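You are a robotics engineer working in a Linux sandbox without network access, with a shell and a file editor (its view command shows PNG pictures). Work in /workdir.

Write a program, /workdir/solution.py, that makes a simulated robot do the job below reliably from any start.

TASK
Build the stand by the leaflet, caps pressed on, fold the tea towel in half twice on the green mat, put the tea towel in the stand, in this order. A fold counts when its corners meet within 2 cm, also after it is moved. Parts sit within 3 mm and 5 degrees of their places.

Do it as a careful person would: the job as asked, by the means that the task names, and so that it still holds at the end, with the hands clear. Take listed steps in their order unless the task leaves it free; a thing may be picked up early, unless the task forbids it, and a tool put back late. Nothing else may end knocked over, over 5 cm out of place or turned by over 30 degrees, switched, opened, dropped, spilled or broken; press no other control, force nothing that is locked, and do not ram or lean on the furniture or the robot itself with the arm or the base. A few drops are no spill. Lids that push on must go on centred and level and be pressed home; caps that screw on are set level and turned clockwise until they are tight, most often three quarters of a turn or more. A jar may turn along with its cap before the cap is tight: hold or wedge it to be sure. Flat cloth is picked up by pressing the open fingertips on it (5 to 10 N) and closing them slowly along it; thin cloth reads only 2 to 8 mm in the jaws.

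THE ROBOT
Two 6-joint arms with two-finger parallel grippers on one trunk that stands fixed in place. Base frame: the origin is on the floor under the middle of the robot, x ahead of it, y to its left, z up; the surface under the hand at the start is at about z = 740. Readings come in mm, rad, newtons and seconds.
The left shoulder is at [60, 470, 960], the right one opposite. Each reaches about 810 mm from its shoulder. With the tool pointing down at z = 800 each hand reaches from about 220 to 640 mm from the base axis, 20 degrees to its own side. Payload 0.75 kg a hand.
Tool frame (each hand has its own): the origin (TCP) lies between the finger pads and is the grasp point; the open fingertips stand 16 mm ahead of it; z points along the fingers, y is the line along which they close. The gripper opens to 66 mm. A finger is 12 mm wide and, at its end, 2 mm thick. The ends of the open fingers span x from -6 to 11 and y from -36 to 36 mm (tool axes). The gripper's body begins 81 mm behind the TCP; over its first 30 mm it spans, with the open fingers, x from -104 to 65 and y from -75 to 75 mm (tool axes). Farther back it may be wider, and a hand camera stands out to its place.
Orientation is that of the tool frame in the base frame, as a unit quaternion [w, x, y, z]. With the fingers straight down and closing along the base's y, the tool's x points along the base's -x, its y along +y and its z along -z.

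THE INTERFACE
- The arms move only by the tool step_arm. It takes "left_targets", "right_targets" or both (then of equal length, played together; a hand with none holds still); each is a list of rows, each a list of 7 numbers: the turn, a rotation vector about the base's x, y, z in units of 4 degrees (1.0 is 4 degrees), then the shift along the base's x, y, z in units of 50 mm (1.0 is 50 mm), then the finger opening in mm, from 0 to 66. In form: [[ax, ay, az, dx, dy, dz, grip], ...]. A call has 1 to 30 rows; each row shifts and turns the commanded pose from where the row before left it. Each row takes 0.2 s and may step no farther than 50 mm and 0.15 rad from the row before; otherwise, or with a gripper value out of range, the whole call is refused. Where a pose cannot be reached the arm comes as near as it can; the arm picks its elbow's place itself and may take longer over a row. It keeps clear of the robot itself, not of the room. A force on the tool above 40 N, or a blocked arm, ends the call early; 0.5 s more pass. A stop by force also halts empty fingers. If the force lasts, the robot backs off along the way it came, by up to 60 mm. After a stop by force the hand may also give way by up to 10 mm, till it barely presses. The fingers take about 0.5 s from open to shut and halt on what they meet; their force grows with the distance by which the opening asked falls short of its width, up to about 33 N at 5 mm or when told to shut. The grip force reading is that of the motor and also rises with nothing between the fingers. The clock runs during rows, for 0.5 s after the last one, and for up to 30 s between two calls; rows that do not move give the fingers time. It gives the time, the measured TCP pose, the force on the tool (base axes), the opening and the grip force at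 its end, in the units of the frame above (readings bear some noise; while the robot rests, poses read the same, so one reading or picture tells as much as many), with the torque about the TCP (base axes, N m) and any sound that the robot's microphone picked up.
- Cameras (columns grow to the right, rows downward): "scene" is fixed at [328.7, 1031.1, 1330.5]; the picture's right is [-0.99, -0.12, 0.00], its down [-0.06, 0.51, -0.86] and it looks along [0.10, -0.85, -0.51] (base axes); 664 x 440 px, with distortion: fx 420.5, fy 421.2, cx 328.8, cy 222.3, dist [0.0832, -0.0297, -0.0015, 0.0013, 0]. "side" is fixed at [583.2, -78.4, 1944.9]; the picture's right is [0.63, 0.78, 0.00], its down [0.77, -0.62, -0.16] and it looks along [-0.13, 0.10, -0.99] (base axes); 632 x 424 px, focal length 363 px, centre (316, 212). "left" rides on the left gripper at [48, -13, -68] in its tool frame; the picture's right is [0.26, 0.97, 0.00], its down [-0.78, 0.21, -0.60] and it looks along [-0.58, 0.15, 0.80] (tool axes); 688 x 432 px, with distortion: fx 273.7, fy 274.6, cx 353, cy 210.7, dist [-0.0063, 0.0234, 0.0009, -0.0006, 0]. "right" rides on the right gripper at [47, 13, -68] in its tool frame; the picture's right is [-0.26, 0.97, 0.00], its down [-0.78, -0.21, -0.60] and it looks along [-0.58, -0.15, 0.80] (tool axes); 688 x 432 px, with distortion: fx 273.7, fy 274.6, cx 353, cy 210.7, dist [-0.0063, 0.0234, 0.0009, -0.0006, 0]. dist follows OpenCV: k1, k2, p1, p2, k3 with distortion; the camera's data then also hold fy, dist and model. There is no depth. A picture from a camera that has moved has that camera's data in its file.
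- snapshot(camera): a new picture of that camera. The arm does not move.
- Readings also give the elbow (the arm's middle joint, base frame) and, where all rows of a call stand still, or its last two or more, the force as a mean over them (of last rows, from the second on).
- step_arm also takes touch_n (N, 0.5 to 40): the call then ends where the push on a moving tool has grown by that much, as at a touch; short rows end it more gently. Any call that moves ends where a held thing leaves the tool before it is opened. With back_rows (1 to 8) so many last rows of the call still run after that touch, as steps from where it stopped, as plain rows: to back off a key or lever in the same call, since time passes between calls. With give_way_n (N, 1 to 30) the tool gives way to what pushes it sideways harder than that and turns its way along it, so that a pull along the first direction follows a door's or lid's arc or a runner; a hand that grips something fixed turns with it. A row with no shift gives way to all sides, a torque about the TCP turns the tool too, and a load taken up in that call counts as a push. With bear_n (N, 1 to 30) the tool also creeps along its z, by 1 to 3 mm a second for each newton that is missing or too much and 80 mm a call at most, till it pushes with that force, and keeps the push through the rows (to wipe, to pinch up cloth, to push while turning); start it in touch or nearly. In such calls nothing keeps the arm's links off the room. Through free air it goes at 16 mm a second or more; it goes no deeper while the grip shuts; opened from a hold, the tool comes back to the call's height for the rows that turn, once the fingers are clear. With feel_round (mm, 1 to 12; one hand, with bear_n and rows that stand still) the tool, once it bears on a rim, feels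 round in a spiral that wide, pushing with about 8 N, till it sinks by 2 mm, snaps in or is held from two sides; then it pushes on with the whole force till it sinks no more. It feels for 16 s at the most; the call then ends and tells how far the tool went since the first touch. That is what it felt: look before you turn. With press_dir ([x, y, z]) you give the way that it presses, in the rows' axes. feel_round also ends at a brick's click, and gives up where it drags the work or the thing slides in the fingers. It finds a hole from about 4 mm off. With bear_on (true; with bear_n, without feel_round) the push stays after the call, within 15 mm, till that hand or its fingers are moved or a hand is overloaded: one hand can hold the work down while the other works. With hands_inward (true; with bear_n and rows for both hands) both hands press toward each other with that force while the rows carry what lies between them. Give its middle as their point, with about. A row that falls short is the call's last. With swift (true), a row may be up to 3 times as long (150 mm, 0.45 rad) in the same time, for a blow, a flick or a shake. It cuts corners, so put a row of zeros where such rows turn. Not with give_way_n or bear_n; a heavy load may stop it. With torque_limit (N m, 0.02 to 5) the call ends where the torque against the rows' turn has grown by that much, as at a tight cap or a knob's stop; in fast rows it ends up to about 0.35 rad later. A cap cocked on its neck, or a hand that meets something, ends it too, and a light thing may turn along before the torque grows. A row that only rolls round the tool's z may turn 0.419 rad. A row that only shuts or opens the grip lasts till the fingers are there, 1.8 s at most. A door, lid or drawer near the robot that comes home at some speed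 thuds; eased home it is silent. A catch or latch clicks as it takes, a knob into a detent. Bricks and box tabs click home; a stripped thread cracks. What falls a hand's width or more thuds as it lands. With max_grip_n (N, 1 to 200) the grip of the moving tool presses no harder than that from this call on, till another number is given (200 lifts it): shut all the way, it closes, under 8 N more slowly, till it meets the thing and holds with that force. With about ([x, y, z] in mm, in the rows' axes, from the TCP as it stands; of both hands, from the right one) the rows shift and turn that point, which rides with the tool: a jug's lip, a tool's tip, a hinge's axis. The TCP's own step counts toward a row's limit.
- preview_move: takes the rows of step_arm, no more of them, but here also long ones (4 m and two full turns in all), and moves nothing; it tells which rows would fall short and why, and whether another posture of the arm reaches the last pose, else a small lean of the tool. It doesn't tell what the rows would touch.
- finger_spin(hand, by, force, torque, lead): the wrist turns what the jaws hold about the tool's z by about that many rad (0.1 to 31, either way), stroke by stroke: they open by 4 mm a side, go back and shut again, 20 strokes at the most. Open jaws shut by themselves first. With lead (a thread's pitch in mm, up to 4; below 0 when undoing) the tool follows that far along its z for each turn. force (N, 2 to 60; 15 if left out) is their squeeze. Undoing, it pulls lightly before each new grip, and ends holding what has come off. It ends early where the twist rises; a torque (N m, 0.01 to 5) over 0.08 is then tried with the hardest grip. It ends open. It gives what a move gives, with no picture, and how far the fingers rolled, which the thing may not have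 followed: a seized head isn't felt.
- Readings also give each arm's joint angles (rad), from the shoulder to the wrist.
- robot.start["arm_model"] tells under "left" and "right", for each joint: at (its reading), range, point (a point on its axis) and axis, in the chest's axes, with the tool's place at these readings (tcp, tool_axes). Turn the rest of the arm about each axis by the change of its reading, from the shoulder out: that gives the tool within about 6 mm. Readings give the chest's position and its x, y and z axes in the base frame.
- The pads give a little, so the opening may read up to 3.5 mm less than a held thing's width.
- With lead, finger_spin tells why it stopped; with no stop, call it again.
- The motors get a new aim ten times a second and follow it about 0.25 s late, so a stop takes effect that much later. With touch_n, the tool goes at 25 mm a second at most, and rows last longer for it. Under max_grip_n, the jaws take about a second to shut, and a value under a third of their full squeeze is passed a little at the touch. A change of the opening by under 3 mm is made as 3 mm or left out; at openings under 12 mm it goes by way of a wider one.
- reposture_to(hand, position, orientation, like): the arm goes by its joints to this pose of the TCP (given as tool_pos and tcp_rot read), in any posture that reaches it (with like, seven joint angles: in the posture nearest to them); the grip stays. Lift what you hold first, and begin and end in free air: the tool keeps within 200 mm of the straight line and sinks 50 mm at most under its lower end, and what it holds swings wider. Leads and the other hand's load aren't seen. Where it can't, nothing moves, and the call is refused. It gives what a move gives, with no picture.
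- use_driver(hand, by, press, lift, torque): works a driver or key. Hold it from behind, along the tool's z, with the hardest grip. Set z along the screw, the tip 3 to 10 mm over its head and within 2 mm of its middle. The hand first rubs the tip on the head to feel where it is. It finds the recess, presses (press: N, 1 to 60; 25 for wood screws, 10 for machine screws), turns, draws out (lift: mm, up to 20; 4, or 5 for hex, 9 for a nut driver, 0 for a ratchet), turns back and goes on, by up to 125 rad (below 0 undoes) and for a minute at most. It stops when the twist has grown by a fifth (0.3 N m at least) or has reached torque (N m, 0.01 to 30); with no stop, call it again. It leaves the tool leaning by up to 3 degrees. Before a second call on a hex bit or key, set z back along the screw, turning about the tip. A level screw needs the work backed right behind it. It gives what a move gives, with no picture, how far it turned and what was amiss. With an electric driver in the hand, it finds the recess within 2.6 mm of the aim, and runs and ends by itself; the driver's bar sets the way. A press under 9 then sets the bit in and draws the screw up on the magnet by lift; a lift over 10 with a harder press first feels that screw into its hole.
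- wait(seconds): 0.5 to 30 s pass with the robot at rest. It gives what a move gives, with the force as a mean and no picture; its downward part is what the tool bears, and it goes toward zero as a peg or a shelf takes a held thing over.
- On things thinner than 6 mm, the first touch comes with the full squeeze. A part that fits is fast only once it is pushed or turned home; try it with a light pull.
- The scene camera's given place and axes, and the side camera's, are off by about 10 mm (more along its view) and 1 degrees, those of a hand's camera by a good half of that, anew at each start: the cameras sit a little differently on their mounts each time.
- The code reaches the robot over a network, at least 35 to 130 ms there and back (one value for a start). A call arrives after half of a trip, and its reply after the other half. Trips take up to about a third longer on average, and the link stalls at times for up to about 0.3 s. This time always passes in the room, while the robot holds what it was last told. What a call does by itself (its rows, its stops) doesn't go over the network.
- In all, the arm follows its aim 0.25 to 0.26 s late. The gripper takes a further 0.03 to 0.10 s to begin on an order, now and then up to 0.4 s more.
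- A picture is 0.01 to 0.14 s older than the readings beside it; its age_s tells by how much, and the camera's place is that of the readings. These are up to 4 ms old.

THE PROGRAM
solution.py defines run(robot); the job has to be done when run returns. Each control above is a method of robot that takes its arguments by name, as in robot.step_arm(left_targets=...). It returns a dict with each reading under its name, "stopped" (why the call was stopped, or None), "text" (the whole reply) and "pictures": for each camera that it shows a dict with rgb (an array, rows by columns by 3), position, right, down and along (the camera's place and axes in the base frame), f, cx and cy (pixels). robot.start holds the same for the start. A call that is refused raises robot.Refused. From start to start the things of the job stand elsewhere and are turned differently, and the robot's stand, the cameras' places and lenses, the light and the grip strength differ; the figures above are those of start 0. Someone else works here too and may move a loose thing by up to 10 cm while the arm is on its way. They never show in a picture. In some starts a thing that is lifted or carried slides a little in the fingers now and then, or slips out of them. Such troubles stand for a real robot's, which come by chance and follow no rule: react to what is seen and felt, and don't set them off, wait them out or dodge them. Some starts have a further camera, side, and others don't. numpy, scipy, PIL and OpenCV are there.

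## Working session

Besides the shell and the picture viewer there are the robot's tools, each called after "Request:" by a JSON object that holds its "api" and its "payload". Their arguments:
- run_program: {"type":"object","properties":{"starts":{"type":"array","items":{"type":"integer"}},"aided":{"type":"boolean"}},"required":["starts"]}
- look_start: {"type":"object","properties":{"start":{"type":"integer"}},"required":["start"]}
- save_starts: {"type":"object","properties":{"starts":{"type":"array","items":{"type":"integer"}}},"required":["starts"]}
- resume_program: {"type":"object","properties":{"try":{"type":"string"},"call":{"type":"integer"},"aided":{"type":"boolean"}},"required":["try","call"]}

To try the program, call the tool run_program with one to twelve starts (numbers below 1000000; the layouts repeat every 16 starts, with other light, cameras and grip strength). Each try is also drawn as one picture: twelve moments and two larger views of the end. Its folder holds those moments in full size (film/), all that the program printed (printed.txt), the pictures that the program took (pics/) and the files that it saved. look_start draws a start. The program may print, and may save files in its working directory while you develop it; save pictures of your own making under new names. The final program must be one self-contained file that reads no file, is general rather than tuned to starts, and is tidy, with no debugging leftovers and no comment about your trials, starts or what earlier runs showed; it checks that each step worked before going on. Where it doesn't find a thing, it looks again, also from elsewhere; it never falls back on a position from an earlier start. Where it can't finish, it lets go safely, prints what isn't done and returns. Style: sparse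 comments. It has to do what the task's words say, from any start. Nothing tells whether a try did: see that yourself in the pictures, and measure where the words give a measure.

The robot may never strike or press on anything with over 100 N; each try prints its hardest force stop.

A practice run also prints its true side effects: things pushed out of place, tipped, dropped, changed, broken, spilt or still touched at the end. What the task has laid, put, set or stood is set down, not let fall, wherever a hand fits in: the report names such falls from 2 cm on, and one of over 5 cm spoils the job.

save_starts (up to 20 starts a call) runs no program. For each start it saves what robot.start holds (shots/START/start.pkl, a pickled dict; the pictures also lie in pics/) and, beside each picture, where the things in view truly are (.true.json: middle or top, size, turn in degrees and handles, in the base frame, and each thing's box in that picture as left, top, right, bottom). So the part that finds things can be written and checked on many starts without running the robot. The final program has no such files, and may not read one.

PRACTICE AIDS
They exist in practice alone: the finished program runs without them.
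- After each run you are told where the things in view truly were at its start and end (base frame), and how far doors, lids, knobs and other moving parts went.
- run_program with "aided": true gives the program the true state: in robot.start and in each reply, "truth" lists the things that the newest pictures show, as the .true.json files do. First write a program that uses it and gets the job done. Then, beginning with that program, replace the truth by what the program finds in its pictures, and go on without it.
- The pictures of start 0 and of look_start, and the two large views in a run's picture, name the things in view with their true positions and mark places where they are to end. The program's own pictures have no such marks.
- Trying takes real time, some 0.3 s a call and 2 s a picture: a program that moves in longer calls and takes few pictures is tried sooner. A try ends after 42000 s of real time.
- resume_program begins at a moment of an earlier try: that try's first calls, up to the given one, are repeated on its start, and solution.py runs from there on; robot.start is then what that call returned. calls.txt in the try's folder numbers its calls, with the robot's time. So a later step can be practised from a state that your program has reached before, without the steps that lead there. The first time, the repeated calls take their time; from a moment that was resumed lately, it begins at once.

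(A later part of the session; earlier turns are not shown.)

Request:
{"api": "resume_program", "payload": {"try": "044_start5", "call": 143, "aided": true}}

```text
start 5: the program ran to its end; ended at 311 s after 52 calls; force stops 0; side effects: none; picture: runs/069_start5/film.png
truly, at the start (base frame, mm): stand middle [500.0, -488.0, 779.0], turned -97.0 degrees; long slat middle [338.0, 315.0, 754.0], turned -89.0 degrees; long slat middle [380.0, 316.0, 754.0], turned -89.0 degrees; long slat middle [423.0, 316.0, 754.0], turned -89.0 degrees; long slat middle [466.0, 317.0, 754.0], turned -89.0 degrees; short slat middle [508.0, 357.0, 754.0], turned -89.0 degrees; short slat middle [551.0, 358.0, 754.0], turned -89.0 degrees; short slat middle [594.0, 358.0, 754.0], turned -89.0 degrees; short slat middle [723.0, 323.0, 751.0], turned 159.0 degrees; price board middle [500.0, -488.0, 778.0], turned -97.0 degrees; dowel cap middle [534.0, 192.0, 758.0], turned -89.0 degrees; dowel cap middle [708.0, 175.0, 749.0], turned 138.0 degrees; tea towel middle [446.0, -78.0, 741.0], its own corners [[371.0, 160.0, 753.0], [257.0, -220.0, 727.0], [515.0, -311.0, 741.0], [633.0, 72.0, 741.0]], 100% lying open; green mat top [485.0, -120.0, 740.0], turned -90.0 degrees; stand top [500.0, -488.0, 752.0], turned -97.0 degrees; slat board middle [488.0, 317.0, 744.0], turned -89.0 degrees
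truly, at the end (base frame, mm): stand middle [500.0, -488.0, 779.0], turned -97.0 degrees; long slat middle [338.0, 315.0, 754.0], turned -89.0 degrees; long slat middle [380.0, 316.0, 754.0], turned -89.0 degrees; long slat middle [423.0, 316.0, 754.0], turned -89.0 degrees; long slat middle [466.0, 317.0, 754.0], turned -89.0 degrees; short slat middle [508.0, 357.0, 754.0], turned -89.0 degrees; short slat middle [551.0, 358.0, 754.0], turned -89.0 degrees; short slat middle [594.0, 358.0, 754.0], turned -89.0 degrees; short slat middle [723.0, 323.0, 751.0], turned 159.0 degrees; price board middle [475.0, -678.0, 766.0], turned 172.0 degrees; dowel cap middle [534.0, 192.0, 758.0], turned -89.0 degrees; dowel cap middle [708.0, 175.0, 749.0], turned 138.0 degrees; tea towel middle [407.0, -101.0, 748.0], its own corners [[544.0, -92.0, 741.0], [296.0, -57.0, 741.0], [506.0, -98.0, 774.0], [532.0, -94.0, 743.0]], 31% lying open; green mat top [485.0, -120.0, 740.0], turned -90.0 degrees; stand top [500.0, -488.0, 752.0], turned -97.0 degrees; slat board middle [488.0, 317.0, 744.0], turned -89.0 degrees
```

```bash
cd /workdir/dev && ./lg.sh "PEEK.*(turned|scooped|lifted|laid|fold2)|on end|SCOOP|pinned|FOLD2|FAR|lifted" 068 069
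```

```text
== 068_start12
PEEK 12 turned [[659,69,743],[397,-212,741],[400,-215,743],[659,60,743]] gaps [0,-9,0] [3,-3,2]
   on end [ 0.63 -0.83 -0.13  0.04] [ 0.12 -0.01  0.66  0.33]
SCOOP [ 2.5  -4.1  -5.2  20.5  -5.47 -5.06  0.55] [ 6.3   2.   -8.   11.4  -4.49 -5.79  1.91]
PEEK 25 scooped [[656,68,743],[400,-202,740],[415,-203,748],[654,59,743]] gaps [-2,-9,0] [15,-1,8]
   lifted 2.3 2.7
PEEK 28 lifted [[534,-78,743],[292,-143,928],[399,-221,1010],[532,-88,743]] gaps [-2,-10,0] [107,-78,82]
FAR [537.44 -87.61 741.  ] -6.0 0.79 [ 191.43 -107.19    0.  ]
FAR [531.79 -88.37 741.  ] -9.0 0.81 [ 187.53 -103.03    0.  ]
   pinned [-32.93  56.14   9.05  -0.42] [-28.83 -40.94   4.88  -9.46]
PEEK 39 laid [[535,-74,743],[375,-56,764],[514,-102,749],[533,-82,745]] gaps [-2,-8,2] [139,-46,-15]
PEEK 48 fold2 [[540,-76,744],[377,-50,765],[537,-82,759],[538,-83,743]] gaps [-2,-7,-1] [160,-32,-6]
FOLD2 [[15.0, 3.0, 3.0], [-81.0, 137.0, 24.0], [8.0, 1.0, 18.0], [8.0, -1.0, 2.0]]
FOLD2 done 51
== 069_start5
PEEK 12 turned [[678,48,741],[400,-228,741],[385,-226,742],[667,44,743]] gaps [-11,-4,2] [-15,2,1]
   on end [1.86 0.7  1.77 0.54] [ 0.97 -0.23  3.16 -0.05]
SCOOP [ 2.4  -5.7  -4.9  22.   -3.19 -3.13  2.51] [ 3.8   1.6  -9.9  12.1  -1.68 -6.1   3.97]
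PEEK 26 scooped [[673,48,741],[395,-215,741],[398,-208,755],[662,43,743]] gaps [-11,-5,2] [3,7,14]
   lifted 2.2 2.6
PEEK 29 lifted [[539,-95,741],[251,-184,877],[379,-229,1016],[527,-98,743]] gaps [-12,-3,2] [128,-45,139]
FAR [542.35 -88.35 741.  ] -1.5 0.81 [205.98 -87.62   0.  ]
FAR [536.69 -89.02 741.  ] -4.5 0.87 [201.77 -83.78   0.  ]
   pinned [-29.35  57.23   8.04   0.2 ] [-28.16 -43.41   5.78 -11.58]
PEEK 40 laid [[540,-93,741],[297,-56,741],[505,-103,754],[529,-95,742]] gaps [-11,-2,1] [208,-47,13]
PEEK 49 fold2 [[544,-92,741],[296,-57,741],[506,-98,774],[532,-94,743]] gaps [-12,-2,2] [210,-41,33]
FOLD2 [[3.0, -7.0, 0.0], [-149.0, 192.0, 0.0], [-28.0, 15.0, 33.0], [-7.0, -0.0, 2.0]]
FOLD2 done 52
```

```bash
cd /workdir
python3 - <<'E'
s=open('src/b_arm.py').read()
s=s.replace("arm.torques(q, push)","arm.torques(q, push[arm])").replace("push is a force to exert on the way","push is {arm: force to exert}")
open('src/b_arm.py','w').write(s)
s=open('src/h_towel.py').read()
s=s.replace("push=-P['slide'] * UP","push=dict.fromkeys(spots, -P['slide'] * UP)")
s=s.replace("hands is {arm: (spot on the edge, heading, pitch)}","hands is {arm: (spot on the edge, heading, pitch, force)}")
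s=s.replace("for arm, (spot, heading, pitch) in hands.items()}","for arm, (spot, heading, pitch, _) in hands.items()}")
s=s.replace("self.move_together(poses([opening] * 2), speed=0, push=-P['force'] * UP)","self.move_together(poses([opening] * 3), speed=0, push={arm: -hand[3] * UP for arm, hand in hands.items()})")
s=s.replace("""        widths = np.linspace(opening, 0, int(opening / 4) + 1)[1:]
        self.follow(poses(widths), speed=0, push=P['force'] * (P['mu'] * inward - UP), grips=dict.fromkeys(hands, 0))
""","""        for first, last, rate, share in ((opening, opening - 24, P['rate'], 1), (opening - 24, 0, 4, P['late'])):
            widths = np.linspace(first, last, int((first - last) / rate) + 1)[1:]
            self.follow(poses(widths), speed=0, grips=dict.fromkeys(hands, last),
                        push={arm: share * hand[3] * (P['mu'] * inward - UP) for arm, hand in hands.items()})
            say('   stage', *[np.r_[arm.opening, (tips(arm) - apply(arm.goal, TIP * UP)) @ inward, tips(arm)[2], deg(turn_of(arm.pose @ inverse(arm.goal)) @ np.cross(inward, UP))] for arm in hands]); peek(self, 'stage')  #dev
            for arm in hands: self.shoot(arm, 'stage')  #dev
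""")
s=s.replace("heading(arm, near), pitch) for arm, pitch in pitches.items()},","heading(arm, near), pitch, P['force'] if arm is lead else P['forcer'])\n                    for arm, pitch in pitches.items()},")
s=s.replace("force=8, mu=0.0, outside=7, layer=0.5, tilt=3.2, drop2=0, lag2=2","force=20, forcer=12, rate=2, late=0.5, mu=0.4, outside=7, layer=0.75, tilt=6, drop2=17")
s=s.replace("scoop2=36, hem2=28","scoop2=64, hem2=57").replace("open2=50","open2=56")
a=s.index("        self.move_together(both(far, (-4, 22)"); b=s.index("        peek(self, 'opened')")
s=s[:a]+'''        self.move_together(both(far, (-4, 26), (0, P['drop2'])), speed=60)
        say('   pinned', *[np.r_[apply(inverse(far), tips(arm)), deg(np.arcsin(arm.pose[2, 1]))] for arm in self.arms]); peek(self, 'laid')  #dev
        self.follow(both(far, *[(-x, P['drop2']) for x in np.linspace(0, P['open2'] / 2, 8)[1:]]), speed=0, grips=dict.fromkeys(self.arms, P['open2']))
        self.send({arm: [arm.aim] * 2 for arm in self.arms})
        for arm in self.arms: self.shoot(arm, 'open')  #dev
        peek(self, 'half')  #dev
        self.move_together(both(far, (hem - 5, P['drop2'])), speed=40)
        for arm in self.arms: self.shoot(arm, 'open')  #dev
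'''+s[b:]
s=s.replace("        peek(self, 'lifted')  #dev\n        far = near","        c = peek(self, 'lifted'); k = [0, 3] if side > 0 else [1, 2]; say('GRIP', apply(inverse(near), c[k]) - apply(inverse(near), tips(lead)))  #dev\n        if norm(c[k[0]] - c[k[1]]) > 60: raise Trouble('one layer')  #dev\n        far = near")
open('src/h_towel.py','w').write(s)
E
python3 dev/build.py dev/devtools.py dev/e29.py
```

```text
(no output)
```

Request:
{"api": "resume_program", "payload": {"try": "044_start12", "call": 144, "aided": true}}

```text
start 12: the program ran to its end; ended at 320 s after 65 calls; force stops 0; side effects: none; picture: runs/070_start12/film.png
truly, at the start (base frame, mm): stand middle [481.0, -457.0, 779.0], turned -79.0 degrees; long slat middle [315.0, 302.0, 745.0], turned 96.0 degrees; long slat middle [391.0, 348.0, 754.0], turned -82.0 degrees; long slat middle [434.0, 354.0, 754.0], turned -82.0 degrees; long slat middle [476.0, 360.0, 754.0], turned -82.0 degrees; short slat middle [513.0, 406.0, 754.0], turned -82.0 degrees; short slat middle [555.0, 412.0, 754.0], turned -82.0 degrees; short slat middle [597.0, 418.0, 754.0], turned -82.0 degrees; short slat middle [680.0, 393.0, 751.0], turned -69.0 degrees; price board middle [481.0, -457.0, 778.0], turned -79.0 degrees; dowel cap middle [575.0, 238.0, 758.0], turned -51.0 degrees; dowel cap middle [651.0, 239.0, 758.0], turned 46.0 degrees; tea towel middle [481.0, -37.0, 741.0], its own corners [[408.0, 201.0, 757.0], [288.0, -178.0, 741.0], [550.0, -270.0, 741.0], [668.0, 111.0, 741.0]], 100% lying open; green mat top [485.0, -70.0, 740.0], turned -90.0 degrees; stand top [481.0, -457.0, 752.0], turned -79.0 degrees; slat board middle [497.0, 363.0, 744.0], turned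 -82.0 degrees
truly, at the end (base frame, mm): stand middle [481.0, -457.0, 779.0], turned -79.0 degrees; long slat middle [315.0, 302.0, 745.0], turned 96.0 degrees; long slat middle [391.0, 348.0, 754.0], turned -82.0 degrees; long slat middle [434.0, 354.0, 754.0], turned -82.0 degrees; long slat middle [476.0, 360.0, 754.0], turned -82.0 degrees; short slat middle [513.0, 406.0, 754.0], turned -82.0 degrees; short slat middle [555.0, 412.0, 754.0], turned -82.0 degrees; short slat middle [597.0, 418.0, 754.0], turned -82.0 degrees; short slat middle [680.0, 393.0, 751.0], turned -69.0 degrees; price board middle [514.0, -644.0, 766.0], turned -169.0 degrees; dowel cap middle [575.0, 238.0, 758.0], turned -51.0 degrees; dowel cap middle [651.0, 239.0, 758.0], turned 46.0 degrees; tea towel middle [413.0, -106.0, 748.0], its own corners [[522.0, -73.0, 743.0], [508.0, -95.0, 760.0], [527.0, -66.0, 759.0], [520.0, -82.0, 743.0]], 27% lying open; green mat top [485.0, -70.0, 740.0], turned -90.0 degrees; stand top [481.0, -457.0, 752.0], turned -79.0 degrees; slat board middle [497.0, 363.0, 744.0], turned -82.0 degrees
```

```bash
cd /workdir/dev && ./lg.sh "PEEK.*(turned|stage|scooped|laid|half|fold2)|on end|SCOOP|pinned|FOLD2|GRIP|lifted [0-9]|  stage" 070; python3 t40.py stage,open,folded 070_start12
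```

```text
== 070_start12
PEEK 12 turned [[660,70,743],[393,-213,741],[396,-216,743],[660,61,743]] gaps [0,-9,0] [3,-3,2]
   on end [ 2.38 -0.21 -1.36  0.24] [-0.37  0.02  0.39  0.06]
   STOP stopped in row 12 (left hand): the held thing left the tool; the commanded pose is now the measured one []
   stage [ 38.8    0.   744.22   0.  ] [ 39.3    0.   745.81   0.  ]
PEEK 27 stage [[654,68,743],[403,-196,741],[406,-199,741],[652,58,743]] gaps [-2,-10,0] [3,-3,0]
   stage [  3.    -1.17 744.49   0.12] [  7.    -8.79 751.04  -0.17]
PEEK 31 stage [[652,67,743],[423,-169,742],[424,-172,754],[650,58,743]] gaps [-2,-9,0] [1,-3,12]
SCOOP [ 3.   -6.2  -4.9  10.    0.28 -1.57  0.78] [ 7.   -0.6  -6.5   6.3  -5.83 -6.68  6.59]
PEEK 35 scooped [[652,67,743],[423,-169,742],[424,-172,754],[650,58,743]] gaps [-2,-9,0] [1,-3,12]
   lifted 3.0 4.6
GRIP [[  7.31 -12.34  -3.7 ]
   pinned [-58.7   51.88  36.46  -0.98] [-52.44 -50.21  25.48  -0.93]
PEEK 49 laid [[522,-73,743],[488,-112,764],[490,-114,776],[520,-83,743]] gaps [-2,-10,0] [2,-2,12] second [34,39,-21] [30,31,-33] worst 62
PEEK 54 half [[522,-73,743],[491,-115,756],[491,-122,750],[520,-82,743]] gaps [-2,-9,0] [0,-7,-6] second [31,42,-13] [29,40,-7] worst 58
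PEEK 62 fold2 [[522,-73,743],[508,-95,760],[527,-66,759],[520,-82,743]] gaps [-2,-9,0] [19,29,-1] second [14,22,-17] [-7,-16,-16] worst 35
FOLD2 [[8.0, 5.0, 2.0], [-18.0, 2.0, 19.0], [16.0, 6.0, 18.0], [-1.0, 1.0, 2.0]]
FOLD2 done 65
```

```bash
cd /workdir && ls -la . src dev | head -120 && wc -l src/*.py
```

```text
.:
total 144
drwxr-xr-x   9 agent agent  4096 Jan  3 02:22 .
drwxr-xr-x  22 root  root   4096 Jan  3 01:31 ..
drwxr-xr-x   2 agent agent  4096 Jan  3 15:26 dev
drwxr-xr-x   2 agent agent  4096 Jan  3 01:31 pics
drwxr-xr-x 121 agent agent  4096 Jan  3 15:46 runs
drwxr-xr-x  18 agent agent  4096 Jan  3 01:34 shots
-rw-r--r--   1 agent agent 96702 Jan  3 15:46 solution.py
drwxr-xr-x   2 agent agent  4096 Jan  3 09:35 src
drwxr-xr-x   3 agent agent  4096 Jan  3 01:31 start0
drwxr-xr-x   2 agent agent  4096 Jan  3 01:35 view

dev:
total 504
drwxr-xr-x 2 agent agent  4096 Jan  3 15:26 .
drwxr-xr-x 9 agent agent  4096 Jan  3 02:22 ..
-rw-r--r-- 1 agent agent 92178 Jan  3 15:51 _all.py
-rw-r--r-- 1 agent agent  1869 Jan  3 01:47 an1.py
-rw-r--r-- 1 agent agent   841 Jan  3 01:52 an2.py
-rw-r--r-- 1 agent agent  2946 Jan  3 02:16 an3.py
-rw-r--r-- 1 agent agent   489 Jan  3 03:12 an4.py
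-rw-r--r-- 1 agent agent  1073 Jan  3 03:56 an5.py
-rw-r--r-- 1 agent agent  3481 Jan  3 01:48 ba.py
-rw-r--r-- 1 agent agent  1824 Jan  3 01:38 base0.py
-rw-r--r-- 1 agent agent   519 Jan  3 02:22 build.py
-rw-r--r-- 1 agent agent  4676 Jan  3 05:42 cloth0.py
-rw-r--r-- 1 agent agent  3798 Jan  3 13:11 devtools.py
-rw-r--r-- 1 agent agent  3234 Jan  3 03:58 e10.py
-rw-r--r-- 1 agent agent  2884 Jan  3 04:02 e11.py
-rw-r--r-- 1 agent agent  4950 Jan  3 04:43 e12.py
-rw-r--r-- 1 agent agent  3053 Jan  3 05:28 e13.py
-rw-r--r-- 1 agent agent  2388 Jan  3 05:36 e14.py
-rw-r--r-- 1 agent agent  2091 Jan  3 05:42 e15.py
-rw-r--r-- 1 agent agent  1810 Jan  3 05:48 e16.py
-rw-r--r-- 1 agent agent  5466 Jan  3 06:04 e17.py
-rw-r--r-- 1 agent agent  7355 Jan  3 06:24 e18.py
-rw-r--r-- 1 agent agent  1133 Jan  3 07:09 e19.py
-rw-r--r-- 1 agent agent   690 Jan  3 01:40 e2.py
-rw-r--r-- 1 agent agent  1592 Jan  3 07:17 e20.py
-rw-r--r-- 1 agent agent  1686 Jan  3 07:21 e21.py
-rw-r--r-- 1 agent agent  1197 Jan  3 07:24 e22.py
-rw-r--r-- 1 agent agent  5349 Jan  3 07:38 e23.py
-rw-r--r-- 1 agent agent   452 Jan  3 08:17 e24.py
-rw-r--r-- 1 agent agent   475 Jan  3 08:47 e25.py
-rw-r--r-- 1 agent agent   443 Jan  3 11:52 e26.py
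-rw-r--r-- 1 agent agent  5660 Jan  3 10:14 e27.py
-rw-r--r-- 1 agent agent  1278 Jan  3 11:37 e28.py
-rw-r--r-- 1 agent agent   722 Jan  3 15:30 e29.py
-rw-r--r-- 1 agent agent  1248 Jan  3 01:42 e3.py
-rw-r--r-- 1 agent agent  2467 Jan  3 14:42 e30.py
-rw-r--r-- 1 agent agent  1896 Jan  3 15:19 e31.py
-rw-r--r-- 1 agent agent  1692 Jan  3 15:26 e32.py
-rw-r--r-- 1 agent agent   753 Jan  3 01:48 e4.py
-rw-r--r-- 1 agent agent  1209 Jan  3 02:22 e5.py
-rw-r--r-- 1 agent agent  3080 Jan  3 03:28 e6.py
-rw-r--r-- 1 agent agent  3689 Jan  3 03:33 e7.py
-rw-r--r-- 1 agent agent  2526 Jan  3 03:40 e8.py
-rw-r--r-- 1 agent agent  1047 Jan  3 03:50 e9.py
-rw-r--r-- 1 agent agent 10261 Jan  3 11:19 h_towel_036.py
-rw-r--r-- 1 agent agent 13305 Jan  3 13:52 h_towel_053.py
-rw-r--r-- 1 agent agent 14743 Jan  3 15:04 h_towel_064.py
-rw-r--r-- 1 agent agent  1542 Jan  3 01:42 kin.py
-rwxr-xr-x 1 agent agent   174 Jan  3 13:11 lg.sh
-rw-r--r-- 1 agent agent  4063 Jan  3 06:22 lib.py
-rw-r--r-- 1 agent agent   419 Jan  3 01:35 mont.py
-rw-r--r-- 1 agent agent   795 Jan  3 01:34 summ.py
-rw-r--r-- 1 agent agent   458 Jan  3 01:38 t1.py
-rw-r--r-- 1 agent agent   410 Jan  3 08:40 t10.py
-rw-r--r-- 1 agent agent  1485 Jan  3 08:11 t11.py
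-rw-r--r-- 1 agent agent   703 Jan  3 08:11 t12.py
-rw-r--r-- 1 agent agent   655 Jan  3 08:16 t13.py
-rw-r--r-- 1 agent agent   585 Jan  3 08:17 t14.py
-rw-r--r-- 1 agent agent   614 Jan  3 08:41 t15.py
-rw-r--r-- 1 agent agent   598 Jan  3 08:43 t16.py
-rw-r--r-- 1 agent agent  1019 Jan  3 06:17 t2.py
-rw-r--r-- 1 agent agent   783 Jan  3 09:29 t20.py
-rw-r--r-- 1 agent agent   199 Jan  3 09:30 t21.py
-rw-r--r-- 1 agent agent  1094 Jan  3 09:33 t22.py
-rw-r--r-- 1 agent agent   154 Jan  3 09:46 t23.py
-rw-r--r-- 1 agent agent   339 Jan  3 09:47 t24.py
-rw-r--r-- 1 agent agent   852 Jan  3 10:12 t25.py
-rw-r--r-- 1 agent agent   496 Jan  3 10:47 t26.py
-rw-r--r-- 1 agent agent   814 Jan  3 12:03 t27.py
-rw-r--r-- 1 agent agent   411 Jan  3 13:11 t28.py
-rw-r--r-- 1 agent agent   985 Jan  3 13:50 t29.py
-rw-r--r-- 1 agent agent  2313 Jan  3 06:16 t3.py
-rw-r--r-- 1 agent agent   734 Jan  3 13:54 t30.py
-rw-r--r-- 1 agent agent   633 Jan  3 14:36 t31.py
-rw-r--r-- 1 agent agent  1167 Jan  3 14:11 t32.py
-rw-r--r-- 1 agent agent  1098 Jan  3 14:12 t33.py
-rw-r--r-- 1 agent agent   233 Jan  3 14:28 t34.py
-rw-r--r-- 1 agent agent   883 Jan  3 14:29 t35.py
-rw-r--r-- 1 agent agent   116 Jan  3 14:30 t36.py
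-rw-r--r-- 1 agent agent   563 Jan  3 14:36 t37.py
-rw-r--r-- 1 agent agent   333 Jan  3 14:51 t38.py
-rw-r--r-- 1 agent agent   931 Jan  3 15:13 t39.py
-rw-r--r-- 1 agent agent   902 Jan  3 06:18 t4.py
-rw-r--r-- 1 agent agent   256 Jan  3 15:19 t40.py
-rw-r--r-- 1 agent agent  2131 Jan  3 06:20 t5.py
-rw-r--r-- 1 agent agent  1589 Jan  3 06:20 t6.py
-rw-r--r-- 1 agent agent   960 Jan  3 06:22 t7.py
-rw-r--r-- 1 agent agent   545 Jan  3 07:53 t8.py
-rw-r--r-- 1 agent agent   601 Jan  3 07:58 t9.py
-rw-r--r-- 1 agent agent   747 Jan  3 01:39 tri.py

src:
total 112
drwxr-xr-x 2 agent agent  4096 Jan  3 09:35 .
drwxr-xr-x 9 agent agent  4096 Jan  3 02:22 ..
-rw-r--r-- 1 agent agent  2711 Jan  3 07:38 a_geom.py
-rw-r--r-- 1 agent agent 14691 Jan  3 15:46 b_arm.py
-rw-r--r-- 1 agent agent 10836 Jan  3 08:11 c_shot.py
-rw-r--r-- 1 agent agent  7031 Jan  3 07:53 d_fit.py
-rw-r--r-- 1 agent agent 16792 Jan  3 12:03 e_find.py
-rw-r--r-- 1 agent agent  5537 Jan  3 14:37 f_hand.py
-rw-r--r-- 1 agent agent 19011 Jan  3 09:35 g_build.py
-rw-r--r-- 1 agent agent 15569 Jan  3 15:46 h_towel.py
  112 src/a_geom.py
  300 src/b_arm.py
  215 src/c_shot.py
  129 src/d_fit.py
  297 src/e_find.py
  121 src/f_hand.py
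  358 src/g_build.py
  246 src/h_towel.py
 1778 total
```

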